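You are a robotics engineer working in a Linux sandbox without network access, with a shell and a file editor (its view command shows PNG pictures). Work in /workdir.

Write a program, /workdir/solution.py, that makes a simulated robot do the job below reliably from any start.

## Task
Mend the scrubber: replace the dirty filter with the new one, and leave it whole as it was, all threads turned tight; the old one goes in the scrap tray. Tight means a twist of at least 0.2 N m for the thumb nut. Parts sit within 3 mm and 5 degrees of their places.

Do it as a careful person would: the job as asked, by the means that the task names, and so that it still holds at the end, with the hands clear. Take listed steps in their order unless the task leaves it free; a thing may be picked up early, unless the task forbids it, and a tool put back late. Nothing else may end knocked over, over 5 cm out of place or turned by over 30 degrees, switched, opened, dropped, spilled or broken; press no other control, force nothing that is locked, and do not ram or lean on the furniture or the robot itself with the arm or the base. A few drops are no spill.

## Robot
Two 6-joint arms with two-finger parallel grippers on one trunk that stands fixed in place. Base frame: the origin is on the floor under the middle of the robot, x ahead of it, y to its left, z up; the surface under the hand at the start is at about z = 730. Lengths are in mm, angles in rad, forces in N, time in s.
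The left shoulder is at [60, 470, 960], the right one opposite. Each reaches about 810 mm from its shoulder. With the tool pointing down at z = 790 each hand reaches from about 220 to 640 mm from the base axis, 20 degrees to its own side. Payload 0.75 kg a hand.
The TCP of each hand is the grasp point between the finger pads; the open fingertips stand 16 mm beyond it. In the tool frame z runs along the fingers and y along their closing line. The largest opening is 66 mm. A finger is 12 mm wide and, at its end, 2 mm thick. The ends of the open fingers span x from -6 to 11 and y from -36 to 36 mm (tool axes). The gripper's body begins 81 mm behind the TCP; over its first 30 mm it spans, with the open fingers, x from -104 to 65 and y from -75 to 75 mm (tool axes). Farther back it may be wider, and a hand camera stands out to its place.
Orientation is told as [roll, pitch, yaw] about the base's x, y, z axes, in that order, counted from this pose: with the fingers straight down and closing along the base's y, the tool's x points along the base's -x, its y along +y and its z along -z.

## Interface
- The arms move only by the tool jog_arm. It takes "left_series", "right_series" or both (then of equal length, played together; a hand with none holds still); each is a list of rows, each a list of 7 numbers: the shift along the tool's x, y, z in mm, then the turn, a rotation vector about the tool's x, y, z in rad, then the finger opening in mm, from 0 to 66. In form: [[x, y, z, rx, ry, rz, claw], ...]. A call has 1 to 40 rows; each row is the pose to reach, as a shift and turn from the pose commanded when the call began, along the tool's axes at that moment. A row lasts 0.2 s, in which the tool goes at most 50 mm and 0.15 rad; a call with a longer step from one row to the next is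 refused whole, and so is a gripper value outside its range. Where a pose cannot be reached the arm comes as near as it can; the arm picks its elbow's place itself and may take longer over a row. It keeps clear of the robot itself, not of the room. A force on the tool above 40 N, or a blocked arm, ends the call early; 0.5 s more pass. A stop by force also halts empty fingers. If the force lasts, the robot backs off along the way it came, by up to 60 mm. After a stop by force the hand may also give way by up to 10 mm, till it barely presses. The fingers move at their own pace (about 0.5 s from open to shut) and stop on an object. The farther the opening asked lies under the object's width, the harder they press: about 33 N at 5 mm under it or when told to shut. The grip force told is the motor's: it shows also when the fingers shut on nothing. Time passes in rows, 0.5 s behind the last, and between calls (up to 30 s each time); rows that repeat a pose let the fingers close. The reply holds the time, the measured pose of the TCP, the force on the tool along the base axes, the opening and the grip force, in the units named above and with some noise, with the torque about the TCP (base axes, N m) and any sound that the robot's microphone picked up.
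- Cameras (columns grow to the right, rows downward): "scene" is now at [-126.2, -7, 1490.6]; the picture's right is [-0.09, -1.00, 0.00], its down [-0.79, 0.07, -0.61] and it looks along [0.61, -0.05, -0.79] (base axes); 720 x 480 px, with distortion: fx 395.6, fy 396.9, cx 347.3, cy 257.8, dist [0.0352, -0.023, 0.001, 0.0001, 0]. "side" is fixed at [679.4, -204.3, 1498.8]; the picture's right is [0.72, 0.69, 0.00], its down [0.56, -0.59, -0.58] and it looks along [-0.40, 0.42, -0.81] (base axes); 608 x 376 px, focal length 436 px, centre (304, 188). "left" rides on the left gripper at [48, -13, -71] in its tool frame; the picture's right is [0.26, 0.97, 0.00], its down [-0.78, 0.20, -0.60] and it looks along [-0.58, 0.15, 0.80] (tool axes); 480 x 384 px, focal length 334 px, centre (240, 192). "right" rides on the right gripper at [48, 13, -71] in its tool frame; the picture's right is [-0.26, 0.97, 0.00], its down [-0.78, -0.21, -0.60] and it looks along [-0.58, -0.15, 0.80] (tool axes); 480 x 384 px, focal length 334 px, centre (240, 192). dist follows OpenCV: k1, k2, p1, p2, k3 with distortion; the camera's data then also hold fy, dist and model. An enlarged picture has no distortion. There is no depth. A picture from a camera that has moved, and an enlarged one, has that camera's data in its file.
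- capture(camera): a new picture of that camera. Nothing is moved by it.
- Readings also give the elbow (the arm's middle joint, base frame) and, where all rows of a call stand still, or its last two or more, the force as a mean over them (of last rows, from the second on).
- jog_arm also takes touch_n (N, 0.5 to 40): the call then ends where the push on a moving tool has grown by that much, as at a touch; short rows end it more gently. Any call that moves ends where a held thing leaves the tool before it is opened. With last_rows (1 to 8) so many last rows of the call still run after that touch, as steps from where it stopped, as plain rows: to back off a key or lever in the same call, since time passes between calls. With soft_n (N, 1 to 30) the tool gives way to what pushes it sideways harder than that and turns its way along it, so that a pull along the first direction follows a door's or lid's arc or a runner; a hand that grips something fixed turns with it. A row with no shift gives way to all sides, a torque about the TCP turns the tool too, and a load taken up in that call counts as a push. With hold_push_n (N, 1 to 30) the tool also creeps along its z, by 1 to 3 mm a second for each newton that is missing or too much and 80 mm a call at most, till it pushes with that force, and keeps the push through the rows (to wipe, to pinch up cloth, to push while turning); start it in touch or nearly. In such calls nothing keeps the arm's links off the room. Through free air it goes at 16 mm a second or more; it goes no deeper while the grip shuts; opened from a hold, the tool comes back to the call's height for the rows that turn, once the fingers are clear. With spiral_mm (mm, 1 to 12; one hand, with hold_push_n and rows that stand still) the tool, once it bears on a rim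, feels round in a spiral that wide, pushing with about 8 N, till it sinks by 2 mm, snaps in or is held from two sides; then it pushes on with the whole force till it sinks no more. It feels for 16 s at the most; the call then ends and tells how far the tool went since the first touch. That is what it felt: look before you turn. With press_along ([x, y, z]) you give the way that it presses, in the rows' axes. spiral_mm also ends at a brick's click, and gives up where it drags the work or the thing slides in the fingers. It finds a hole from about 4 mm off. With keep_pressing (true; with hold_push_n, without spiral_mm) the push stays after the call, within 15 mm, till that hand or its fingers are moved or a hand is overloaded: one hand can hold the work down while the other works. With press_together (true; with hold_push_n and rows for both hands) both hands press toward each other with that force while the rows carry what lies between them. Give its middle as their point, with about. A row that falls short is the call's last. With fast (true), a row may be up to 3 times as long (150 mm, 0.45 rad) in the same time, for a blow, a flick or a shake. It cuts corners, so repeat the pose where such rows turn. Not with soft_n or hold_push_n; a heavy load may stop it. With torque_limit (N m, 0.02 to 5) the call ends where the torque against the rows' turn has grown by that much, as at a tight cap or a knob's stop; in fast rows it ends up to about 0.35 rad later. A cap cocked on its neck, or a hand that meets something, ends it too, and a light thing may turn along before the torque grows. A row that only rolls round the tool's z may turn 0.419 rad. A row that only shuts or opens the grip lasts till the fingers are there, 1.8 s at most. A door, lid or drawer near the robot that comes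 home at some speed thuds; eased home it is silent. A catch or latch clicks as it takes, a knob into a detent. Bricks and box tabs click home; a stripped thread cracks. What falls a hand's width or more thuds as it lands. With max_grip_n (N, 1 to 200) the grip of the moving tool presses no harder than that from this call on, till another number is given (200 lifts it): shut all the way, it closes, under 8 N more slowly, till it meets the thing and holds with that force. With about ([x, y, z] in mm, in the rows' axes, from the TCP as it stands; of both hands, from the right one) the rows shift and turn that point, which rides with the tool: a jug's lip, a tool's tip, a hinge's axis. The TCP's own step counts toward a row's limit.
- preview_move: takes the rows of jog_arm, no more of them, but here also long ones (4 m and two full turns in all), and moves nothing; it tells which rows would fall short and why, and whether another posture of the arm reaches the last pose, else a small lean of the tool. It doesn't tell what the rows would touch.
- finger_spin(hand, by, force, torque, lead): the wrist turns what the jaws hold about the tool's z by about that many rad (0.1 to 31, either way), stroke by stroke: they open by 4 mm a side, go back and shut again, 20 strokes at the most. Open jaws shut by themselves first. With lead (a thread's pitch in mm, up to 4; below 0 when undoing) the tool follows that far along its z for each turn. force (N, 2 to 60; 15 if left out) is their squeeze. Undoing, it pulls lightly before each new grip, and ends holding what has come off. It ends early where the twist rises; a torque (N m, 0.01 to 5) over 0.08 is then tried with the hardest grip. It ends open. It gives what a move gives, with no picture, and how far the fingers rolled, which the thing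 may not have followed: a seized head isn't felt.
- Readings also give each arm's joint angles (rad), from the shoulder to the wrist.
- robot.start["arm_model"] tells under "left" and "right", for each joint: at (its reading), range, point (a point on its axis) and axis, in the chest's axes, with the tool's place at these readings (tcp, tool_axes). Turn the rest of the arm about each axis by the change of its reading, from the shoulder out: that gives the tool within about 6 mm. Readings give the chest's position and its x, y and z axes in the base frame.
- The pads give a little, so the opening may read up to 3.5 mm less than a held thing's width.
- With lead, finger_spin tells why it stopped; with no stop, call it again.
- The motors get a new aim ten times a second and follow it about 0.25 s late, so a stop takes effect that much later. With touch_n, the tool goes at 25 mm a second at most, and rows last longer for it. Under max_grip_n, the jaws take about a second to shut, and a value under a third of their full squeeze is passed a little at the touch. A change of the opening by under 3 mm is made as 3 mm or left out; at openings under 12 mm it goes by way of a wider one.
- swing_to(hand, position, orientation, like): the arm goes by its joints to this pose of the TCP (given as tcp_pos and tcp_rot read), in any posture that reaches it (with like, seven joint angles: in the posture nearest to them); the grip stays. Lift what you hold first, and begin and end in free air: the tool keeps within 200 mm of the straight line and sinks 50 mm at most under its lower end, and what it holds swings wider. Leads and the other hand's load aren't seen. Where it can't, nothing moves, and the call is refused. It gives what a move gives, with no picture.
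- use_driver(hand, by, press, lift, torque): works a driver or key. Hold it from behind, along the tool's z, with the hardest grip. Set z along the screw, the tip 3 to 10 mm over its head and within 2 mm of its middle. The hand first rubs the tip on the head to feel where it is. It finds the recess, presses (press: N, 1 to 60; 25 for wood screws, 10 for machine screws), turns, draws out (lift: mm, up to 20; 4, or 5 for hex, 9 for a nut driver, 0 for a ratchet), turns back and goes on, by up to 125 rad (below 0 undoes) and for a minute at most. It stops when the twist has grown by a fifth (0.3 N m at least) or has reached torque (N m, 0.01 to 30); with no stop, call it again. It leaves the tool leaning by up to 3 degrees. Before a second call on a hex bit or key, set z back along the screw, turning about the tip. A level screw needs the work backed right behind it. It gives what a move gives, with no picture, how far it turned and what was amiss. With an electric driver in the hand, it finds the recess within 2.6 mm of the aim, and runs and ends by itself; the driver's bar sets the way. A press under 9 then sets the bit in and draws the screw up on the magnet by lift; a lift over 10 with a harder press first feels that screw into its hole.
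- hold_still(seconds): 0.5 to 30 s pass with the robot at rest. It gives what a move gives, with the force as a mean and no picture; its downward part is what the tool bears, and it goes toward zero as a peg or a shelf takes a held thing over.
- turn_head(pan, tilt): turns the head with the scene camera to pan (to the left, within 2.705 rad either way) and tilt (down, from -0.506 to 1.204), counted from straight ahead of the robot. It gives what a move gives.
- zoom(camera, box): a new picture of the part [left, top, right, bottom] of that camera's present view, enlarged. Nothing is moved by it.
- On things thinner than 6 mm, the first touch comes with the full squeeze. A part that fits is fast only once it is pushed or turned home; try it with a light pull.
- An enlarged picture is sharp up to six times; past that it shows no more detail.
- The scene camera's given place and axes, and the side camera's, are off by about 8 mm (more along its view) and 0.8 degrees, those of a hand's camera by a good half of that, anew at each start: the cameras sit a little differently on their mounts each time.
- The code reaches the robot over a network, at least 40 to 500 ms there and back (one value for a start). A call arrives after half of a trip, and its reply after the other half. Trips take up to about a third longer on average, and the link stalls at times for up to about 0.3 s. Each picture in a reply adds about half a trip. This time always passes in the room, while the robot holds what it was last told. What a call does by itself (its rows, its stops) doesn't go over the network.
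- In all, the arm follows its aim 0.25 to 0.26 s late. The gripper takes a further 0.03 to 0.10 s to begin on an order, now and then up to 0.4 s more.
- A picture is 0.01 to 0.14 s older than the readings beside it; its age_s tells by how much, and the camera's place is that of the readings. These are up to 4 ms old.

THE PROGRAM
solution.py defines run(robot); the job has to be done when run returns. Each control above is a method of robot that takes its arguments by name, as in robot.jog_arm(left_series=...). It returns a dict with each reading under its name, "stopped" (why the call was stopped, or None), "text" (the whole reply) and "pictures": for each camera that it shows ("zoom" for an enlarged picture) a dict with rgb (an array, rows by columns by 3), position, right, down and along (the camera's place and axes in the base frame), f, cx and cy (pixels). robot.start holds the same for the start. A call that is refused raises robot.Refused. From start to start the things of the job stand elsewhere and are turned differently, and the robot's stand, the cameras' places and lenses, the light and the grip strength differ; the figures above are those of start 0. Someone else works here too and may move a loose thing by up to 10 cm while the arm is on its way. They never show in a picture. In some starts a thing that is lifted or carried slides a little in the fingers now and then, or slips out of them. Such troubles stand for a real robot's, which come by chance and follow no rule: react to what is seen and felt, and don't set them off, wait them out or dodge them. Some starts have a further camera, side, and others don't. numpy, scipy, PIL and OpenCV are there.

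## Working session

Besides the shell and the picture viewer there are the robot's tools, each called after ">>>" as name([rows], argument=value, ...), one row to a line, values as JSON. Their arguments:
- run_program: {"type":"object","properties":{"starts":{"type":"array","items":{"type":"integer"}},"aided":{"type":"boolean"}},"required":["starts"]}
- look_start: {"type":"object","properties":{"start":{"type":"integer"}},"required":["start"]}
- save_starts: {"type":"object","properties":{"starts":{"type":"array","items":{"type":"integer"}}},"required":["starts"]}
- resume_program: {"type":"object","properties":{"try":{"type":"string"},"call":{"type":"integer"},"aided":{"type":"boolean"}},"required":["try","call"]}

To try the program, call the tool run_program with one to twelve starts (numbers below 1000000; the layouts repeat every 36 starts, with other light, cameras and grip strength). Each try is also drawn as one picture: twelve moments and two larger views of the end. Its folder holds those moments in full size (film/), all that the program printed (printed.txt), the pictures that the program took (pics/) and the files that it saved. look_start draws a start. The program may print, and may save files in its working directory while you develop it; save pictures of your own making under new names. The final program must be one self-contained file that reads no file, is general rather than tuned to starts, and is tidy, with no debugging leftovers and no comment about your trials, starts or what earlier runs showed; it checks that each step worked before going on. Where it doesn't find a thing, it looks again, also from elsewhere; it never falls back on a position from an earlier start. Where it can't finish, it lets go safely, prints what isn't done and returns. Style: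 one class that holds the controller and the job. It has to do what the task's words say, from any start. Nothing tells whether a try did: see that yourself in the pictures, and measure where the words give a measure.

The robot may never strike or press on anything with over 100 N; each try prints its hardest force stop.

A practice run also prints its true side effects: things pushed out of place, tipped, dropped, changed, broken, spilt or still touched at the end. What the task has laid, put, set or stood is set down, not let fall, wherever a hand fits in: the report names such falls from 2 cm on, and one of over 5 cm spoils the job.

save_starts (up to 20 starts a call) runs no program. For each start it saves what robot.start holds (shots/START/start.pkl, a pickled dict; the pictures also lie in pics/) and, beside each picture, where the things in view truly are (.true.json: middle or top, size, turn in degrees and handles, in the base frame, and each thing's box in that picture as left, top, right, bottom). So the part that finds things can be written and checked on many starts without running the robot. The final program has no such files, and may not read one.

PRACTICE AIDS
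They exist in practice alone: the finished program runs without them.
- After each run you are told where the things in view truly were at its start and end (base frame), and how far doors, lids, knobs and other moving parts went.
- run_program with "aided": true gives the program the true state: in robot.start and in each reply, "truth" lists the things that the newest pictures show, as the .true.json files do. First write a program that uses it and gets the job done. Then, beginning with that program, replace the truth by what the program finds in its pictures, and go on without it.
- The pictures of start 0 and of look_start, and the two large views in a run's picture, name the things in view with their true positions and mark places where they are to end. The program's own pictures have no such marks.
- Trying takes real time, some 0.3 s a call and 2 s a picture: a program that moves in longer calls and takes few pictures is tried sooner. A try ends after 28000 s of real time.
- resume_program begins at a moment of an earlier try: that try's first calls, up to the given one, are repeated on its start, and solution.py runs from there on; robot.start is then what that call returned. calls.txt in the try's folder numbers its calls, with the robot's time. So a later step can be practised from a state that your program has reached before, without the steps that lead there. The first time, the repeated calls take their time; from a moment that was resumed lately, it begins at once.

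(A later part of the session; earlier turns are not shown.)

```bash
cd /workdir/dev; cat job.py
```

```text
    # Room for the hands

    def room(self, points, skip):
        """How far these points keep from the robot, the leaflet, what is beside the board and all things but one."""
        local = apply(inv(self.scrubber.pose), points)
        x, y, z = local.T
        gaps = [np.maximum(points[:, 0] - 165, points[:, 2] - 850), 0.8 * (148 + 0.72 * z - y),
                np.maximum(285 - abs(x), z - 77), np.maximum(beyond(local, *BRACKETS), z - 8)]
        for thing in self.things:
            if thing is not skip and thing.pose is not None and not thing.lost:
                local = apply(inv(thing.pose), points)
                for *rim, _, top in self.shape_of(thing)['solids']:
                    aside = abs(beyond(local, *rim) + 1.5) - 1.5 if thing is self.tray else beyond(local, *rim)
                    gaps.append(np.maximum(aside, 2.5 * (local[:, 2] - top)))
        return np.min(gaps)

    def opening(self, thing):
        return min(thing.width + 15, 66)

    def hold_for(self, thing, lean=0.0, along=0.0):
        """The tool's pose, in the thing's frame, that grips it."""
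        tips = shift(along, 0, thing.height - thing.depth) @ hanging(0) @ frame(turn([0, lean, 0]))
        return tips @ shift(-0.4 if thing.round else -3, 0, -TIP)

    def plan_grasp(self, thing):
        """Chooses the arm, the lean and the hold for a loose thing, and turns its noted pose to face that hand."""
        turns = [level(yaw) for yaw in np.arange(0, 6.2, np.pi / 4 if thing.round else np.pi)]
        hand, plans = hand_points(self.opening(thing)), []
        for lean in (0, 0.15, -0.15, 0.3, -0.3, 0.45, 0.6):
            for arm in self.arms:
                poses = [thing.pose @ turned for turned in turns]
                for pose in sorted(poses, key=lambda pose: abs(self.posture(arm, pose @ self.hold_for(thing, lean))[5])):
                    for along in (0.8,) if thing.round else (0, -14, 14):
                        hold = self.hold_for(thing, lean, along)
                        cost = self.shortfall(arm, pose @ hold) + 3 * max(4 - self.room(apply(pose @ hold, hand), thing), 0)
                        if cost == 0:
                            thing.pose = pose
                            return arm, lean, hold
                        plans.append((cost + 10 * abs(lean), pose, (arm, lean, hold)))
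        _, thing.pose, plan = min(plans, key=lambda entry: entry[0])
        return plan

    def free_place(self, arm, blocked):
        """A free place on the board for the hand's load, as near to its wish as can be, that the left hand reaches."""
        thing, points = arm.load, grid(180, 195, 7.5).reshape(-1, 3)
        hand, places = apply(inv(arm.held), hand_points(self.opening(thing))), []
        for point in sorted(points[points[:, 1] < 60], key=lambda point: np.linalg.norm(point[:2] - thing.wish)):
            for yaw in (0.5, 1, 0, -0.5):
                place = self.scrubber.pose @ level(yaw * np.pi, point)
                body = apply(place, skin(thing))
                if (np.linalg.norm(place[:2, 3] - self.left.points[0, :2]) > 580 or body[:, 0].min() < 212
                        or apply(inv(self.scrubber.pose), body)[:, 1].min() < -215
                        or any(np.linalg.norm((place - other)[:2, 3]) < 60 for other in blocked)
                        or self.in_tray(place, -20)):
                    continue
                cost = 3 * max(16 - self.room(body, thing), 0)
                if cost < 30:
                    cost += 3 * max(10 - self.room(apply(place, hand), thing), 0)
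                if cost < 30:
                    places.append((cost + self.shortfall(arm, place @ inv(arm.held)), place))
                    if places[-1][0] == 0:
                        return place
        if not places:
            raise RuntimeError(f'there is no room for the {thing.name}')
        return min(places, key=lambda entry: entry[0])[1]

    def in_tray(self, pose, margin):
        return self.tray.pose is not None and beyond((inv(self.tray.pose) @ pose)[:3, 3], *self.tray.face) < -margin

    # Taking and leaving

    def expect(self, done, otherwise):
        if not done:
            raise InterruptedError(otherwise)

    def open_for(self, arm, thing):
        arm.gap = arm.opening = self.opening(thing)

    def close_on(self, arm, thing, pose):
        """Grips the thing that stands at this pose and takes it as the hand's load."""
        self.expect(abs(self.grip(arm, 0) + 1 - thing.width) < 4, f'the fingers did not close on the {thing.name}')
        arm.load, arm.held, thing.pose = thing, inv(self.tool(arm)) @ pose, None

    def load_pose(self, arm):
        return self.tool(arm) @ arm.held

    def pick(self, thing):
        """Takes a loose thing with the hand that suits it best."""
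        arm, lean, hold = self.plan_grasp(thing)
        self.rest(self.right if arm is self.left else self.left)
        self.open_for(arm, thing)
        self.travel(arm, shift(z=65) @ thing.pose @ shift(x=60 * lean - 30) @ hold)
        self.expect(self.look(arm, thing, FAR), f'the {thing.name} is no longer where it was')
        self.settle(arm, shift(z=26) @ thing.pose @ hold, 2, 4, 0.03)
        self.expect(self.look(arm, thing, NEAR), f'the {thing.name} is no longer where it was')
        self.settle(arm, shift(z=22) @ thing.pose @ hold, 2, 6, 0.03)
        self.move(arm, shift(z=1) @ thing.pose @ hold, pace=4, touch_n=25)
        self.expect(self.settle(arm, thing.pose @ hold, 1 if thing.round else 1.6, 2.2, 0.03, 0.03),
                    f'the fingers did not come round the {thing.name}')
        self.close_on(arm, thing, thing.pose)
        self.move(arm, shift(z=15) @ self.tool(arm), pace=5)
        self.check_hold(arm)
        return arm

    def set_down(self, arm, place):
        """Lowers the load onto a place and lets go; tells whether the way down was free."""
        goal = place @ inv(arm.held)
        self.travel(arm, shift(z=34) @ goal)
        self.check_hold(arm)
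        goal = place @ inv(arm.held)
        self.settle(arm, shift(z=30) @ goal, 3, 6, 0.04)
        for depth in (6, 12):
            self.lower(arm, shift(z=-depth) @ goal)
            if (self.load_pose(arm) - place)[2, 3] < depth / 2:
                self.let_go(arm)
                return True
        self.move(arm, shift(z=50) @ goal, pace=8)
        return False

    def let_go(self, arm):
        self.bear(arm, 0.5)
        self.open_for(arm, self.release(arm))
        self.grip(arm, arm.gap)
        self.move(arm, shift(z=34) @ self.tool(arm), pace=7)

    def set_aside(self, arm):
        """Sets the load down on a free place of the board."""
        thing, blocked = arm.load, []
        for _ in range(4):
            self.glance(self.tray, *[self.new] * (self.new is not thing and self.new not in self.layers))
            place = self.free_place(arm, blocked)
            if self.set_down(arm, place):
                self.expect(self.look(arm, thing, NEAR), f'the {thing.name} is not where it was set down')
                return
            blocked.append(place)
        raise RuntimeError(f'the {thing.name} could not be set down')

    def scrap(self, arm):
        """Lays the load in the middle of the scrap tray."""
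        thing = arm.load
        self.glance(self.tray)
        if self.tray.lost or self.tray.pose is None:
            self.search(self.tray)
        places = [self.tray.pose @ level(yaw, (0, 0, 4)) for yaw in (0, np.pi)]
        place = min(places, key=lambda place: self.shortfall(arm, place @ inv(arm.held)) + abs(self.posture(arm, place @ inv(arm.held))[5]))
        if not self.set_down(arm, place):
            self.tray.lost = True
            raise InterruptedError('something is in the way in the scrap tray')
        self.expect(self.look(arm, thing, NEAR), f'the {thing.name} is not where it was set down')
        if not self.look(arm, self.tray, FAR):
            self.search(self.tray)
        self.expect(self.in_tray(thing.pose, 25) and tilt_of(thing.pose) < 0.1, f'the {thing.name} does not lie in the scrap tray')

    # The layers

    def take_off(self, part):
        """Draws the top layer off the studs."""
        arm, hold = self.left, self.hold_for(part)
        self.rest(self.right)
        self.open_for(arm, part)
        tips = STUD_TOP - self.stack_top(self.layers)
        self.travel(arm, self.on_stack(z=tips + 36 - part.height) @ hold)
        self.sight(arm)
        self.settle(arm, self.on_stack(z=20 - part.height) @ hold, 1.5, 4, 0.02)
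        if not self.sight(arm):
            self.expect(not self.sight_again(), 'the scrubber has shifted')
            raise RuntimeError('the scrubber does not look as it should')
        self.settle(arm, self.on_stack(z=-part.height) @ hold, 1.0, 2)
        self.close_on(arm, part, self.on_stack(z=-part.height))
        self.layers.pop()
        self.check_hold(arm)
        self.draw_off(arm)
        self.check_hold(arm)
        return arm

    def height_on_studs(self, arm):
        return (inv(self.on_stack()) @ self.load_pose(arm))[2, 3]

    def draw_off(self, arm):
        """Lifts the layer in the hand along the studs until it is over their tips."""
        for _ in range(10):
            height = self.height_on_studs(arm)
            if height > STUD_TOP - self.stack_top(self.layers) + 6:
                return
            self.move(arm, self.on_stack(z=height + 14) @ inv(arm.held), pace=3)
        raise InterruptedError(f'the {arm.load.name} does not come off the studs')

    def sits_well(self, arm):
        """Whether the left hand holds its load straight and deep enough to fit it."""
        thing = arm.load
        off = self.hold_for(thing) @ arm.held
        return arm is self.left and tilt_of(off) < 0.1 and thing.depth + off[2, 3] > 2.5 and (not thing.round or abs(off[0, 3]) < 4)

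    def put_on(self, arm):
        """Finds the studs with the layer in the hand, slides it down them and leaves it on the stack."""
        part, tips = arm.load, STUD_TOP - self.stack_top(self.layers)

        def goal(z, aside=0j):
            return self.on_stack(z=z) @ shift(aside.real, aside.imag) @ inv(arm.held)

        self.travel(arm, goal(tips + 22))
        for aside in self.stud_shift + DABS:
            self.expect(self.check_hold(arm) and self.sits_well(arm), f'the {part.name} has slid in the fingers')
            self.dab(arm, goal(tips, aside), 12, 0.006)
            if self.height_on_studs(arm) < tips - 4:
                break
            self.lift(arm, goal(tips + 8)[2, 3])
        else:
            self.set_aside(arm)
            self.sight_again()
            raise InterruptedError(f'the {part.name} did not find the studs')
        entered = inv(self.on_stack()) @ self.load_pose(arm)
        aside = entered[0, 3] + 1j * entered[1, 3]
        for _ in range(6):
            if self.height_on_studs(arm) > 1.5:
                self.lower(arm, goal(max(self.height_on_studs(arm) - 22, -8), aside))
        self.check_hold(arm)
        if self.height_on_studs(arm) > 3:
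            self.draw_off(arm)
            raise InterruptedError(f'the {part.name} sticks on the studs')
        self.stud_shift = (self.stud_shift + aside) / 3
        self.let_go(arm)
        self.layers.append(part)
        if not (self.sight(arm) or self.sight_again()):
            self.layers.pop().lost = True
            raise InterruptedError(f'the {part.name} does not sit on the stack')
        part.pose = None

    # The nuts

    def over_nut(self, x, rise, reading, along=0.0):
        """The left tool's pose that grips a nut on a stud while the last joint has this reading."""
        pose = self.on_stack(x, rise) @ self.hold_for(self.nuts[0])
        return pose @ level(self.posture(self.left, pose)[5] - reading) @ shift(x=-along)

    def reach_nut(self, nut, reading):
        """Brings the open left hand over a nut that is on its stud."""
        arm = self.left
        self.rest(self.right)
        self.open_for(arm, nut)
        self.travel(arm, self.over_nut(nut.stud, nut.rise + 32, reading))
        self.sight(arm)
        self.settle(arm, self.over_nut(nut.stud, nut.rise + 14, reading), 2, 4)
        if not self.sight(arm):
            self.expect(not self.sight_again(), 'the scrubber has shifted')
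            raise RuntimeError('the scrubber does not look as it should')
        if self.nut_rise(nut) is None:
            nut.pose, nut.stud, nut.lost = self.on_stack(nut.stud), None, True
            raise InterruptedError(f'the {nut.name} is not on its stud')

    def grip_nut(self, nut, force, along=0.0):
        """Comes down round the nut, grips it and bears on it, so that the scrubber stays in its brackets."""
        arm = self.left
        self.bear(arm, 0.6)
        self.expect(self.settle(arm, self.over_nut(nut.stud, nut.rise, arm.q[5], along), 1.1, 2.5, 0.1),
                    f'the hand did not come round the {nut.name}')
        self.expect(abs(self.grip(arm, 0, force) + 0.5 - nut.width) < 3, f'the fingers did not close on the {nut.name}')
        self.bear(arm, 1.5)

    def stroke(self, nut, to, force, along=0.0):
        """Grips the nut and turns the last joint to this reading."""
        arm, start = self.left, self.left.q[5]
        self.grip_nut(nut, force, along)
        self.roll(arm, to)
        nut.rise = max(nut.rise + (arm.q[5] - start) * PITCH / (2 * np.pi), 0)

    def turn_back(self, nut, reading):
        """Opens, turns back well clear of the fan, and tells how high the nut is seen to stand."""
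        arm = self.left
        self.bear(arm, 0.3)
        self.grip(arm, self.opening(nut))
        self.lift(arm, self.over_nut(nut.stud, nut.rise + 7, reading)[2, 3])
        self.roll(arm, reading)
        rise = self.nut_rise(nut)
        self.expect(rise is not None, f'the {nut.name} is not seen on its stud')
        nut.rise = max(nut.rise + 0.25 * (rise - nut.rise), 0)
        return rise

    def unscrew(self, nut):
        """Turns a nut off its stud and keeps it in the hand; once it is loose, a light grip does not rock the scrubber."""
        arm, x, seen = self.left, nut.stud, nut.rise
        self.reach_nut(nut, -STROKE)
        for _ in range(18):
            if nut.rise < 0.3 or seen < 0.6 and nut.rise > 1.2:
                self.stroke(nut, 0.9 - STROKE, 200, PADS)
                self.turn_back(nut, -STROKE)
            self.stroke(nut, STROKE, LIGHT)
            off, nut.rise = nut.rise > THREAD + 0.6, min(nut.rise, THREAD + 0.6)
            seen = self.turn_back(nut, 0 if off else -STROKE)
            if off and self.lift_off(nut):
                return arm
        raise InterruptedError(f'the {nut.name} does not come off')

    def lift_off(self, nut):
        """Lifts an unscrewed nut from its stud; tells whether it came without the scrubber."""
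        arm, x, nut.rise = self.left, nut.stud, THREAD
        self.grip_nut(nut, 200, PADS / 2)
        tool = self.tool(arm)
        arm.load, arm.held, nut.stud = nut, inv(tool) @ level(yaw_of(tool), self.on_stack(x, THREAD)[:3, 3]), None
        self.lift(arm, tool[2, 3] + 6)
        picture = self.snap(arm)
        self.check_hold(arm, picture)
        if self.sight(arm, picture):
            return True
        self.lower(arm, shift(z=-5) @ tool)
        arm.load, nut.stud, nut.rise = None, x, THREAD - 1
        self.turn_back(nut, -STROKE)
        return False

    def start_nut(self, arm, x):
        """Sets the nut in the hand on a stud; a first touch beside the hole tells how deep the nut sits in the fingers."""
        nut, tip = arm.load, STUD_TOP - self.stack_top(self.layers)

        def goal(z, aside=0j):
            tool = self.over_nut(x, z, STROKE)
            return shift(*(self.on_stack(x, z) - tool @ arm.held)[:3, 3]) @ tool @ shift(aside.real, aside.imag)

        def measure(depth_doubt):
            picture = self.snap(arm)
            self.expect(self.check_hold(arm, picture, depth_doubt) and self.sits_well(arm), f'the {nut.name} has slid in the fingers')
            self.sight(arm, picture)

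        self.travel(arm, goal(35))
        measure(2)
        self.settle(arm, goal(tip + 12), 2, 4)
        measure(2)
        self.dab(arm, goal(tip, 4j), 10, 0.1)
        measure(2)
        self.expect(abs(self.height_on_studs(arm) - tip) < 4, f'the {nut.name} did not meet its stud')
        eye = self.tool(arm) @ self.mount(arm)
        arm.held = inv(self.tool(arm)) @ at_height(nut, self.load_pose(arm), eye, self.on_stack(z=tip)[2, 3])
        for aside in np.r_[0, 0, 0.7 * DABS[:7]]:
            self.lift(arm, self.tool(arm)[2, 3] + 8)
            self.dab(arm, goal(tip, aside), 10, 0.1)
            measure(0.03)
            *off, rise = (inv(self.on_stack(x)) @ self.load_pose(arm))[:3, 3]
            if tip - 4.5 < rise < tip - 1.5 and np.hypot(*off) < 2.5:
                arm.load, nut.stud, nut.rise = None, x, THREAD
                self.bear(arm, 1.5)
                self.roll(arm, STROKE - 1.5)
                self.turn_back(nut, STROKE)
                return
        raise InterruptedError(f'the {nut.name} did not find its stud')

    def wrench(self, nut):
        """Turns a nut on with the full grip until the fingers slip a little; tells the twist that was reached."""
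        arm, twists = self.left, [0, 0]
        self.grip_nut(nut, 200, PADS)
        gap, height, end = self.read(arm, 'finger_gap'), self.tool(arm)[2, 3], arm.q[5] - 1
        while arm.q[5] > end and self.read(arm, 'finger_gap') > gap - 0.7 and self.tool(arm)[2, 3] < height + 3:
            by = 0.06 if max(twists) > 0.17 else 0.16
            self.play_rows(arm, [level(by)] * 3)
            arm.aim[5] = arm.q[5]
            twists.append(self.read(arm, 'moment')[2])
            if max(twists[:-1]) <= 0.17 < twists[-1]:
                end = arm.q[5] - 0.36
        return np.convolve(twists, np.ones(3) / 3).max()

    def screw_down(self, nut):
        """Runs a started nut down to the fan with a light grip, and turns it tight twice over."""
        twists = [0]
        for _ in range(22):
            if nut.rise > 0.1 or twists[-1] < 0.17:
                down = nut.rise < 0.5
                self.stroke(nut, -STROKE, LIGHT)
                self.turn_back(nut, STROKE)
                if not down:
                    continue
            twists.append(self.wrench(nut))
            if twists[-1] > 0.17:
                nut.rise = 0.0
            rise, nut.rise = self.turn_back(nut, STROKE), 0.0
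            if twists[-1] > 0.17 and rise > 2.5:
                break
            if sorted(twists)[-2] > TIGHT or len(twists) > 5 and max(twists) > TIGHT:
                self.move(self.left, shift(z=30) @ self.tool(self.left), pace=7)
                return
        self.set_aside(self.unscrew(nut))
        raise InterruptedError(f'the {nut.name} did not come tight on the fan')

    # The job

    def take(self, thing):
        """The arm that holds the thing, after taking it from wherever it is."""
        for arm in self.arms:
            if arm.load is thing:
                return arm
        if thing.lost or thing.pose is None and not thing.stud and thing not in self.layers:
            self.search(thing)
        if thing.stud:
            return self.unscrew(thing)
        return self.take_off(thing) if thing in self.layers else self.pick(thing)

    def take_to_fit(self, thing):
        """Gets the thing straight into the left hand, by way of the board where that needs a new grip."""
        for _ in range(4):
            arm = self.take(thing)
            if self.sits_well(arm):
                return arm
            self.set_aside(arm)
        raise InterruptedError(f'the {thing.name} does not sit well in the hand')

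    def fasten(self, nut, x):
        if nut.stud:
            self.reach_nut(nut, STROKE)
        else:
            self.start_nut(self.take_to_fit(nut), x)
        self.screw_down(nut)

    def prepare(self):
        for arm in self.arms:
            self.rest(arm)
        self.find_scrubber()
        self.tune_cameras()

    def finish(self):
        for thing in (self.old, self.tray):
            self.view(self.left, self.old.pose, 130)
            if not self.look(self.left, thing, FAR):
                self.search(thing)
        if not self.in_tray(self.old.pose, 25):
            self.scrap(self.take(self.old))
        if not self.sight_again():
            raise RuntimeError('the scrubber does not look whole')
        for arm in self.arms:
            self.rest(arm)

    def steps(self):
        left, right = self.nuts
        return [('find the scrubber', self.prepare),
                ('take off the left nut', lambda: self.set_aside(self.take(left))),
                ('take off the right nut', lambda: self.set_aside(self.take(right))),
                ('take off the fan', lambda: self.set_aside(self.take(self.fan))),
                ('take off the cartridge', lambda: self.set_aside(self.take(self.cartridge))),
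                ('lay the dirty filter in the scrap tray', lambda: self.scrap(self.take(self.old))),
                ('fit the new filter', lambda: self.put_on(self.take_to_fit(self.new))),
                ('fit the cartridge', lambda: self.put_on(self.take_to_fit(self.cartridge))),
                ('fit the fan', lambda: self.put_on(self.take_to_fit(self.fan))),
                ('tighten the left nut', lambda: self.fasten(left, -STUD)),
                ('tighten the right nut', lambda: self.fasten(right, STUD)),
                ('check the work', self.finish)]

    def back_off(self):
        """Opens hands that have no load and lifts them off the work."""
        for arm in self.arms:
            if self.tool(arm)[2, 3] < self.state[26] + 135:
                if not arm.load:
                    self.grip(arm, arm.opening)
                self.move(arm, shift(z=40) @ self.tool(arm), pace=4)

    def attempt(self, step):
        for tries in range(8):
            try:
                if tries:
                    self.back_off()
                return step()
            except InterruptedError as trouble:
                print(f'Trying again: {trouble}.')
        raise RuntimeError('it went wrong too often')

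    def give_up(self):
        """Sets down what the hands hold and takes them out of the way."""
        for action in (self.back_off, lambda: [self.set_aside(arm) for arm in self.arms if arm.load],
                       lambda: [self.rest(arm) for arm in self.arms]):
            try:
                action()
            except (InterruptedError, RuntimeError, self.robot.Refused) as trouble:
                print(f'While letting go: {trouble}.')

    def run(self):
        steps = self.steps()
        for index, (_, step) in enumerate(steps):
            try:
                self.attempt(step)
            except (RuntimeError, self.robot.Refused) as trouble:
                self.give_up()
                print(f'Stopped because {trouble}. Not done: {"; ".join(name for name, _ in steps[index:])}.')
                return
        print('The scrubber has its new filter, both nuts are tight and the dirty filter lies in the scrap tray.')
```

>>> run_program(starts=[75,79,100,112,72,81,85,90], aided=true)

```text
start 75: the program ran to its end; ended at 1138 s after 661 calls; force stops 0; side effects: none; picture: runs/020_start75/film.png
truly, at the start (base frame, mm): filter middle [490.0, -89.0, 748.0], turned 74.0 degrees; carbon cartridge middle [430.0, 35.0, 796.0], turned -90.0 degrees; scrubber fan middle [430.0, 35.0, 815.0], turned -90.0 degrees; thumb nut middle [430.0, 71.0, 829.0], turned -90.0 degrees; thumb nut middle [430.0, -1.0, 829.0], turned -90.0 degrees; dirty filter middle [430.0, 35.0, 776.0], turned -90.0 degrees; scrap top [450.0, 200.0, 743.0], turned -90.0 degrees; pump spray bottle middle [340.0, 317.0, 785.0], turned -90.0 degrees; scrap tray middle [450.0, 200.0, 751.0], turned -90.0 degrees; air scrubber base middle [430.0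, 35.0, 785.0], turned -90.0 degrees; adhesive cap middle [272.0, 315.0, 742.0], turned -90.0 degrees; bed adhesive stick middle [340.0, 383.0, 773.0], turned -90.0 degrees; cleaning caddy middle [375.0, -321.0, 747.0], turned -90.0 degrees; air scrubber project board middle [495.0, 35.0, 737.0], turned -90.0 degrees; spray cap middle [272.0, 375.0, 743.0], turned -90.0 degrees; round dusting brush middle [552.0, -265.0, 773.0], turned -90.0 degrees
truly, at the end (base frame, mm): filter middle [426.0, 34.0, 779.0], turned -85.0 degrees; carbon cartridge middle [427.0, 32.0, 799.0], turned -85.0 degrees; scrubber fan middle [426.0, 31.0, 818.0], turned -86.0 degrees; thumb nut middle [424.0, 67.0, 835.0], turned 86.0 degrees; thumb nut middle [340.0, 63.0, 745.0], turned -33.0 degrees; dirty filter middle [446.0, 198.0, 752.0], turned 1.0 degrees; scrap top [450.0, 199.0, 743.0], turned -90.0 degrees; pump spray bottle middle [340.0, 317.0, 785.0], turned -90.0 degrees; bed adhesive stick middle [340.0, 383.0, 773.0], turned -90.0 degrees; spray cap middle [272.0, 375.0, 743.0], turned -90.0 degrees; adhesive cap middle [272.0, 315.0, 742.0], turned -90.0 degrees; cleaning caddy middle [375.0, -321.0, 747.0], turned -90.0 degrees; yellow cloth middle [479.0, 415.0, 756.0], its own corners [[490.0, 419.0, 735.0], [581.0, 361.0, 772.0], [542.0, 378.0, 764.0], [406.0, 457.0, 731.0]], 22% lying open; switch lead plug middle [326.0, -547.0, 735.0], turned 180.0 degrees; fan lead plug middle [238.0, -539.0, 735.0], turned 180.0 degrees; motor lead plug middle [438.0, -507.0, 735.0], turned -90.0 degrees
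497 Trying again: the left hand was stopped.
586 Trying again: the left hand was stopped.
598 Trying again: the scrubber has shifted.
611 Trying again: the left hand was stopped.
623 Trying again: the scrubber has shifted.
635 Trying again: the left hand was stopped.
646 Trying again: the scrubber has shifted.
658 Trying again: the left hand was stopped.
661 Stopped because it went wrong too often. Not done: tighten the left nut; tighten the right nut; check the work.
661 t 1138.3 cpu 59

start 79: the program ran to its end; ended at 1008 s after 573 calls; force stops 1, the hardest at 51 N; side effects: none; picture: runs/020_start79/film.png
truly, at the start (base frame, mm): filter middle [530.0, -10.0, 748.0], turned 97.0 degrees; carbon cartridge middle [430.0, 35.0, 796.0], turned -90.0 degrees; scrubber fan middle [430.0, 35.0, 815.0], turned -90.0 degrees; thumb nut middle [430.0, 71.0, 829.0], turned -90.0 degrees; thumb nut middle [430.0, -1.0, 829.0], turned -90.0 degrees; dirty filter middle [430.0, 35.0, 776.0], turned -90.0 degrees; scrap top [450.0, 200.0, 743.0], turned -90.0 degrees; pump spray bottle middle [340.0, 317.0, 785.0], turned -90.0 degrees; bed adhesive stick middle [340.0, 383.0, 773.0], turned -90.0 degrees; yellow cloth middle [479.0, 415.0, 756.0], its own corners [[490.0, 419.0, 735.0], [581.0, 361.0, 772.0], [542.0, 378.0, 764.0], [406.0, 457.0, 731.0]], 22% lying open; scrap tray middle [450.0, 200.0, 751.0], turned -90.0 degrees; rag tray middle [510.0, 387.0, 747.0], turned -90.0 degrees; adhesive cap middle [272.0, 315.0, 742.0], turned -90.0 degrees; air scrubber base middle [430.0, 35.0, 785.0], turned -90.0 degrees; spray cap middle [272.0, 375.0, 743.0], turned -90.0 degrees; air scrubber project board middle [495.0, 35.0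, 737.0], turned -90.0 degrees
truly, at the end (base frame, mm): filter middle [428.0, 36.0, 780.0], turned 90.0 degrees; carbon cartridge middle [426.0, 34.0, 799.0], turned -90.0 degrees; scrubber fan middle [425.0, 35.0, 818.0], turned -89.0 degrees; thumb nut middle [423.0, 70.0, 833.0], turned -138.0 degrees; thumb nut middle [340.0, 66.0, 745.0], turned 41.0 degrees; dirty filter middle [452.0, 201.0, 752.0], turned 0.0 degrees; scrap top [450.0, 200.0, 743.0], turned -90.0 degrees; pump spray bottle middle [340.0, 317.0, 785.0], turned -90.0 degrees; bed adhesive stick middle [340.0, 383.0, 773.0], turned -90.0 degrees; spray cap middle [272.0, 375.0, 743.0], turned -90.0 degrees; adhesive cap middle [272.0, 315.0, 742.0], turned -90.0 degrees; cleaning caddy middle [375.0, -321.0, 747.0], turned -90.0 degrees; yellow cloth middle [479.0, 415.0, 756.0], its own corners [[490.0, 419.0, 735.0], [581.0, 361.0, 772.0], [542.0, 378.0, 764.0], [406.0, 457.0, 731.0]], 22% lying open; switch lead plug middle [326.0, -547.0, 735.0], turned 180.0 degrees; fan lead plug middle [238.0, -539.0, 735.0], turned 180.0 degrees; motor lead plug middle [438.0, -507.0, 735.0], turned -90.0 degrees
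87 Trying again: the left hand was stopped.
559 Trying again: the left hand was stopped.
573 Stopped because the scrubber does not look as it should. Not done: tighten the left nut; tighten the right nut; check the work.
573 t 1008.3 cpu 46

start 100: the program ran to its end; ended at 1025 s after 673 calls; force stops 0; side effects: none; picture: runs/020_start100/film.png
truly, at the start (base frame, mm): filter middle [506.0, -44.0, 748.0], turned 81.0 degrees; carbon cartridge middle [480.0, 85.0, 796.0], turned -90.0 degrees; scrubber fan middle [480.0, 85.0, 815.0], turned -90.0 degrees; thumb nut middle [480.0, 121.0, 829.0], turned -90.0 degrees; thumb nut middle [480.0, 49.0, 829.0], turned -90.0 degrees; dirty filter middle [480.0, 85.0, 776.0], turned -90.0 degrees; scrap top [500.0, 250.0, 743.0], turned -90.0 degrees; air scrubber base middle [480.0, 85.0, 785.0], turned -90.0 degrees; cleaning caddy middle [425.0, -271.0, 747.0], turned -90.0 degrees; air scrubber project board middle [545.0, 85.0, 737.0], turned -90.0 degrees; round dusting brush middle [602.0, -215.0, 773.0], turned -90.0 degrees; pump spray bottle middle [390.0, 367.0, 785.0], turned -90.0 degrees; adhesive cap middle [322.0, 365.0, 742.0], turned -90.0 degrees; scrap tray middle [500.0, 250.0, 751.0], turned -90.0 degrees; bed adhesive stick middle [390.0, 433.0, 773.0], turned -90.0 degrees; spray cap middle [322.0, 425.0, 743.0], turned -90.0 degrees
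truly, at the end (base frame, mm): filter middle [477.0, 86.0, 780.0], turned 91.0 degrees; carbon cartridge middle [476.0, 86.0, 799.0], turned 91.0 degrees; scrubber fan middle [475.0, 85.0, 818.0], turned -90.0 degrees; thumb nut middle [473.0, 120.0, 833.0], turned 124.0 degrees; thumb nut middle [389.0, 113.0, 745.0], turned -76.0 degrees; dirty filter middle [499.0, 248.0, 752.0], turned -1.0 degrees; scrap top [500.0, 250.0, 743.0], turned -90.0 degrees; pump spray bottle middle [390.0, 367.0, 785.0], turned -90.0 degrees; adhesive cap middle [322.0, 365.0, 742.0], turned -90.0 degrees; bed adhesive stick middle [390.0, 433.0, 773.0], turned -90.0 degrees; spray cap middle [322.0, 425.0, 743.0], turned -90.0 degrees; fan lead plug middle [288.0, -489.0, 735.0], turned 180.0 degrees; motor lead plug middle [332.0, -513.0, 735.0], turned 180.0 degrees; switch lead plug middle [376.0, -497.0, 735.0], turned 180.0 degrees; cleaning caddy middle [425.0, -271.0, 747.0], turned -90.0 degrees; scrap tray middle [500.0, 250.0, 751.0], turned -90.0 degrees
413 Trying again: the cartridge is no longer where it was.
659 Trying again: the left hand was stopped.
673 Stopped because the scrubber does not look as it should. Not done: tighten the left nut; tighten the right nut; check the work.
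673 t 1025.2 cpu 47

start 112: the program ran to its end; ended at 1220 s after 777 calls; force stops 0; side effects: none; picture: runs/020_start112/film.png
truly, at the start (base frame, mm): filter middle [334.0, -81.0, 748.0], turned -158.0 degrees; carbon cartridge middle [430.0, 35.0, 796.0], turned -90.0 degrees; scrubber fan middle [430.0, 35.0, 815.0], turned -90.0 degrees; thumb nut middle [430.0, 71.0, 829.0], turned -90.0 degrees; thumb nut middle [430.0, -1.0, 829.0], turned -90.0 degrees; dirty filter middle [430.0, 35.0, 776.0], turned -90.0 degrees; scrap top [450.0, 200.0, 743.0], turned -90.0 degrees; scrap tray middle [450.0, 200.0, 751.0], turned -90.0 degrees; pump spray bottle middle [340.0, 317.0, 785.0], turned -90.0 degrees; air scrubber base middle [430.0, 35.0, 785.0], turned -90.0 degrees; air scrubber project board middle [495.0, 35.0, 737.0], turned -90.0 degrees; adhesive cap middle [272.0, 315.0, 742.0], turned -90.0 degrees; bed adhesive stick middle [340.0, 383.0, 773.0], turned -90.0 degrees; spray cap middle [272.0, 375.0, 743.0], turned -90.0 degrees; scrubber leaflet middle [674.0, 35.0, 872.0], turned -90.0 degrees; yellow cloth middle [479.0, 415.0, 756.0], its own corners [[490.0, 419.0, 735.0], [581.0, 361.0, 772.0], [542.0, 378.0, 764.0], [405.0, 457.0, 731.0]], 22% lying open
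truly, at the end (base frame, mm): filter middle [433.0, 34.0, 779.0], turned 90.0 degrees; carbon cartridge middle [435.0, 35.0, 799.0], turned -90.0 degrees; scrubber fan middle [437.0, 35.0, 818.0], turned -90.0 degrees; thumb nut middle [437.0, 71.0, 832.0], turned 107.0 degrees; thumb nut middle [438.0, -1.0, 832.0], turned -111.0 degrees; dirty filter middle [447.0, 200.0, 752.0], turned 1.0 degrees; scrap top [450.0, 200.0, 743.0], turned -90.0 degrees; pump spray bottle middle [340.0, 317.0, 785.0], turned -90.0 degrees; bed adhesive stick middle [340.0, 383.0, 773.0], turned -90.0 degrees; spray cap middle [272.0, 375.0, 743.0], turned -90.0 degrees; adhesive cap middle [272.0, 315.0, 742.0], turned -90.0 degrees; cleaning caddy middle [375.0, -321.0, 747.0], turned -90.0 degrees; yellow cloth middle [479.0, 415.0, 756.0], its own corners [[490.0, 419.0, 735.0], [581.0, 361.0, 772.0], [542.0, 378.0, 764.0], [405.0, 457.0, 731.0]], 22% lying open; fan lead plug middle [238.0, -539.0, 735.0], turned -180.0 degrees; switch lead plug middle [326.0, -547.0, 735.0], turned -180.0 degrees; motor lead plug middle [282.0, -563.0, 735.0], turned -180.0 degrees
377 Trying again: the new filter is no longer where it was.
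582 Trying again: the left hand was stopped.
600 Trying again: the left hand was stopped.
762 Trying again: the left hand was stopped.
777 Stopped because the scrubber does not look as it should. Not done: tighten the right nut; check the work.
777 t 1219.8 cpu 51

start 72: the program ran to its end; ended at 1212 s after 709 calls; force stops 0; side effects: none; picture: runs/020_start72/film.png
truly, at the start (base frame, mm): filter middle [361.0, -36.0, 748.0], turned -140.0 degrees; carbon cartridge middle [380.0, 85.0, 796.0], turned -90.0 degrees; scrubber fan middle [380.0, 85.0, 815.0], turned -90.0 degrees; thumb nut middle [380.0, 121.0, 829.0], turned -90.0 degrees; thumb nut middle [380.0, 49.0, 829.0], turned -90.0 degrees; dirty filter middle [380.0, 85.0, 776.0], turned -90.0 degrees; scrap top [400.0, 250.0, 743.0], turned -90.0 degrees; air scrubber base middle [380.0, 85.0, 785.0], turned -90.0 degrees; scrap tray middle [400.0, 250.0, 751.0], turned -90.0 degrees; pump spray bottle middle [290.0, 367.0, 785.0], turned -90.0 degrees; air scrubber project board middle [445.0, 85.0, 737.0], turned -90.0 degrees; adhesive cap middle [222.0, 365.0, 742.0], turned -90.0 degrees; bed adhesive stick middle [290.0, 433.0, 773.0], turned -90.0 degrees; cleaning caddy middle [325.0, -271.0, 747.0], turned -90.0 degrees; round dusting brush middle [502.0, -215.0, 773.0], turned -90.0 degrees; scrubber leaflet middle [624.0, 85.0, 872.0], turned -90.0 degrees
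truly, at the end (base frame, mm): filter middle [382.0, 83.0, 779.0], turned -90.0 degrees; carbon cartridge middle [384.0, 84.0, 799.0], turned -90.0 degrees; scrubber fan middle [296.0, 70.0, 755.0], turned -87.0 degrees; thumb nut middle [387.0, 120.0, 832.0], turned 151.0 degrees; thumb nut middle [304.0, 111.0, 745.0], turned -18.0 degrees; dirty filter middle [398.0, 246.0, 752.0], turned -1.0 degrees; scrap top [400.0, 249.0, 743.0], turned -90.0 degrees; pump spray bottle middle [290.0, 367.0, 785.0], turned -90.0 degrees; bed adhesive stick middle [290.0, 433.0, 773.0], turned -90.0 degrees; adhesive cap middle [222.0, 365.0, 742.0], turned -90.0 degrees; spray cap middle [222.0, 425.0, 743.0], turned -90.0 degrees; cleaning caddy middle [325.0, -271.0, 747.0], turned -90.0 degrees; yellow cloth middle [428.0, 465.0, 756.0], its own corners [[440.0, 469.0, 735.0], [531.0, 411.0, 772.0], [492.0, 428.0, 764.0], [355.0, 507.0, 731.0]], 22% lying open; scrap tray middle [400.0, 249.0, 751.0], turned -90.0 degrees; switch lead plug middle [276.0, -497.0, 735.0], turned -180.0 degrees; motor lead plug middle [388.0, -457.0, 735.0], turned -90.0 degrees
306 Trying again: the fan slipped out of the hand.
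446 Trying again: the fan slipped out of the hand.
537 Trying again: the fingers did not come round the left nut.
668 Trying again: the left hand was stopped.
676 Trying again: the scrubber has shifted.
682 Trying again: the scrubber has shifted.
688 Trying again: the scrubber has shifted.
695 Trying again: the scrubber has shifted.
702 Trying again: the scrubber has shifted.
708 Trying again: the scrubber has shifted.
709 Stopped because it went wrong too often. Not done: tighten the left nut; tighten the right nut; check the work.
709 t 1211.8 cpu 71

start 81: the program ran to its end; ended at 355 s after 200 calls; force stops 0; side effects: none; picture: runs/020_start81/film.png
truly, at the start (base frame, mm): filter middle [429.0, -98.0, 748.0], turned -95.0 degrees; carbon cartridge middle [480.0, 85.0, 796.0], turned -90.0 degrees; scrubber fan middle [480.0, 85.0, 815.0], turned -90.0 degrees; thumb nut middle [480.0, 121.0, 829.0], turned -90.0 degrees; thumb nut middle [480.0, 49.0, 829.0], turned -90.0 degrees; dirty filter middle [480.0, 85.0, 776.0], turned -90.0 degrees; scrap top [500.0, 250.0, 743.0], turned -90.0 degrees; pump spray bottle middle [390.0, 367.0, 785.0], turned -90.0 degrees; bed adhesive stick middle [390.0, 433.0, 773.0], turned -90.0 degrees; air scrubber base middle [480.0, 85.0, 785.0], turned -90.0 degrees; adhesive cap middle [322.0, 365.0, 742.0], turned -90.0 degrees; scrap tray middle [500.0, 250.0, 751.0], turned -90.0 degrees; spray cap middle [322.0, 425.0, 743.0], turned -90.0 degrees; yellow cloth middle [529.0, 465.0, 756.0], its own corners [[540.0, 469.0, 735.0], [631.0, 411.0, 772.0], [592.0, 428.0, 764.0], [456.0, 507.0, 731.0]], 22% lying open; cleaning caddy middle [425.0, -271.0, 747.0], turned -90.0 degrees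; air scrubber project board middle [545.0, 85.0, 737.0], turned -90.0 degrees
truly, at the end (base frame, mm): filter middle [429.0, -98.0, 748.0], turned -95.0 degrees; carbon cartridge middle [481.0, 87.0, 799.0], turned -91.0 degrees; scrubber fan middle [481.0, 88.0, 818.0], turned -91.0 degrees; thumb nut middle [344.0, 113.0, 745.0], turned -28.0 degrees; thumb nut middle [480.0, 54.0, 836.0], turned 171.0 degrees; dirty filter middle [481.0, 86.0, 779.0], turned -91.0 degrees; scrap top [500.0, 250.0, 743.0], turned -90.0 degrees; pump spray bottle middle [390.0, 367.0, 785.0], turned -90.0 degrees; adhesive cap middle [322.0, 365.0, 742.0], turned -90.0 degrees; bed adhesive stick middle [390.0, 433.0, 773.0], turned -90.0 degrees; spray cap middle [322.0, 425.0, 743.0], turned -90.0 degrees; fan lead plug middle [288.0, -489.0, 735.0], turned 180.0 degrees; motor lead plug middle [332.0, -513.0, 735.0], turned 180.0 degrees; switch lead plug middle [376.0, -497.0, 735.0], turned 180.0 degrees; cleaning caddy middle [425.0, -271.0, 747.0], turned -90.0 degrees; scrap tray middle [500.0, 250.0, 751.0], turned -90.0 degrees
185 Trying again: the left hand was stopped.
200 Stopped because the scrubber does not look as it should. Not done: take off the right nut; take off the fan; take off the cartridge; lay the dirty filter in the scrap tray; fit the new filter; fit the cartridge; fit the fan; tighten the left nut; tighten the right nut; check the work.
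200 t 354.4 cpu 17

start 85: the program ran to its end; ended at 946 s after 638 calls; force stops 0; side effects: none; picture: runs/020_start85/film.png
truly, at the start (base frame, mm): filter middle [372.0, -93.0, 748.0], turned 30.0 degrees; carbon cartridge middle [430.0, 85.0, 796.0], turned -90.0 degrees; scrubber fan middle [430.0, 85.0, 815.0], turned -90.0 degrees; thumb nut middle [430.0, 121.0, 829.0], turned -90.0 degrees; thumb nut middle [430.0, 49.0, 829.0], turned -90.0 degrees; dirty filter middle [430.0, 85.0, 776.0], turned -90.0 degrees; scrap top [450.0, 250.0, 743.0], turned -90.0 degrees; air scrubber base middle [430.0, 85.0, 785.0], turned -90.0 degrees; air scrubber project board middle [495.0, 85.0, 737.0], turned -90.0 degrees; cleaning caddy middle [375.0, -271.0, 747.0], turned -90.0 degrees; round dusting brush middle [552.0, -215.0, 773.0], turned -90.0 degrees; pump spray bottle middle [340.0, 367.0, 785.0], turned -90.0 degrees; scrap tray middle [450.0, 250.0, 751.0], turned -90.0 degrees; adhesive cap middle [272.0, 365.0, 742.0], turned -90.0 degrees; bed adhesive stick middle [340.0, 433.0, 773.0], turned -90.0 degrees; scrubber leaflet middle [674.0, 85.0, 872.0], turned -90.0 degrees
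truly, at the end (base frame, mm): filter middle [427.0, 84.0, 779.0], turned -89.0 degrees; carbon cartridge middle [426.0, 85.0, 799.0], turned -90.0 degrees; scrubber fan middle [424.0, 85.0, 818.0], turned -90.0 degrees; thumb nut middle [423.0, 121.0, 832.0], turned 120.0 degrees; thumb nut middle [338.0, 114.0, 745.0], turned -6.0 degrees; dirty filter middle [445.0, 248.0, 752.0], turned 0.0 degrees; scrap top [450.0, 250.0, 743.0], turned -90.0 degrees; pump spray bottle middle [340.0, 367.0, 785.0], turned -90.0 degrees; bed adhesive stick middle [340.0, 433.0, 773.0], turned -90.0 degrees; adhesive cap middle [272.0, 365.0, 742.0], turned -90.0 degrees; spray cap middle [272.0, 425.0, 743.0], turned -90.0 degrees; cleaning caddy middle [375.0, -271.0, 747.0], turned -90.0 degrees; switch lead plug middle [326.0, -497.0, 735.0], turned 180.0 degrees; fan lead plug middle [238.0, -489.0, 735.0], turned 180.0 degrees; motor lead plug middle [282.0, -513.0, 735.0], turned 180.0 degrees; motor lead plug middle [438.0, -457.0, 735.0], turned -90.0 degrees
624 Trying again: the left hand was stopped.
638 Stopped because the scrubber does not look as it should. Not done: tighten the left nut; tighten the right nut; check the work.
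638 t 945.9 cpu 42

start 90: the program ran to its end; ended at 1360 s after 843 calls; force stops 0; side effects: none; picture: runs/020_start90/film.png
truly, at the start (base frame, mm): filter middle [453.0, -93.0, 748.0], turned -17.0 degrees; carbon cartridge middle [380.0, 35.0, 796.0], turned -90.0 degrees; scrubber fan middle [380.0, 35.0, 815.0], turned -90.0 degrees; thumb nut middle [380.0, 71.0, 829.0], turned -90.0 degrees; thumb nut middle [380.0, -1.0, 829.0], turned -90.0 degrees; dirty filter middle [380.0, 35.0, 776.0], turned -90.0 degrees; scrap top [400.0, 200.0, 743.0], turned -90.0 degrees; air scrubber base middle [380.0, 35.0, 785.0], turned -90.0 degrees; air scrubber project board middle [445.0, 35.0, 737.0], turned -90.0 degrees; round dusting brush middle [502.0, -265.0, 773.0], turned -90.0 degrees; scrubber leaflet middle [624.0, 35.0, 872.0], turned -90.0 degrees; cleaning caddy middle [325.0, -321.0, 747.0], turned -90.0 degrees; pump spray bottle middle [290.0, 317.0, 785.0], turned -90.0 degrees; scrap tray middle [400.0, 200.0, 751.0], turned -90.0 degrees; adhesive cap middle [222.0, 315.0, 742.0], turned -90.0 degrees; bed adhesive stick middle [290.0, 383.0, 773.0], turned -90.0 degrees
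truly, at the end (base frame, mm): filter middle [382.0, 35.0, 780.0], turned 91.0 degrees; carbon cartridge middle [384.0, 35.0, 799.0], turned -89.0 degrees; scrubber fan middle [386.0, 34.0, 818.0], turned -89.0 degrees; thumb nut middle [386.0, 71.0, 832.0], turned 144.0 degrees; thumb nut middle [387.0, -1.0, 833.0], turned 160.0 degrees; dirty filter middle [403.0, 197.0, 752.0], turned -1.0 degrees; scrap top [400.0, 199.0, 743.0], turned -90.0 degrees; pump spray bottle middle [290.0, 317.0, 785.0], turned -90.0 degrees; bed adhesive stick middle [290.0, 383.0, 773.0], turned -90.0 degrees; spray cap middle [222.0, 375.0, 743.0], turned -90.0 degrees; adhesive cap middle [222.0, 315.0, 742.0], turned -90.0 degrees; cleaning caddy middle [325.0, -321.0, 747.0], turned -90.0 degrees; yellow cloth middle [429.0, 415.0, 756.0], its own corners [[440.0, 419.0, 735.0], [531.0, 361.0, 772.0], [492.0, 378.0, 764.0], [356.0, 457.0, 731.0]], 22% lying open; rag tray middle [460.0, 387.0, 747.0], turned -90.0 degrees; motor lead plug middle [388.0, -507.0, 735.0], turned -90.0 degrees; scrap tray middle [400.0, 199.0, 751.0], turned -90.0 degrees
298 Trying again: the fan slipped out of the hand.
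815 Trying again: the left hand was stopped.
829 Trying again: the left hand was stopped.
843 Stopped because the scrubber does not look as it should. Not done: tighten the right nut; check the work.
843 t 1359.5 cpu 71
```

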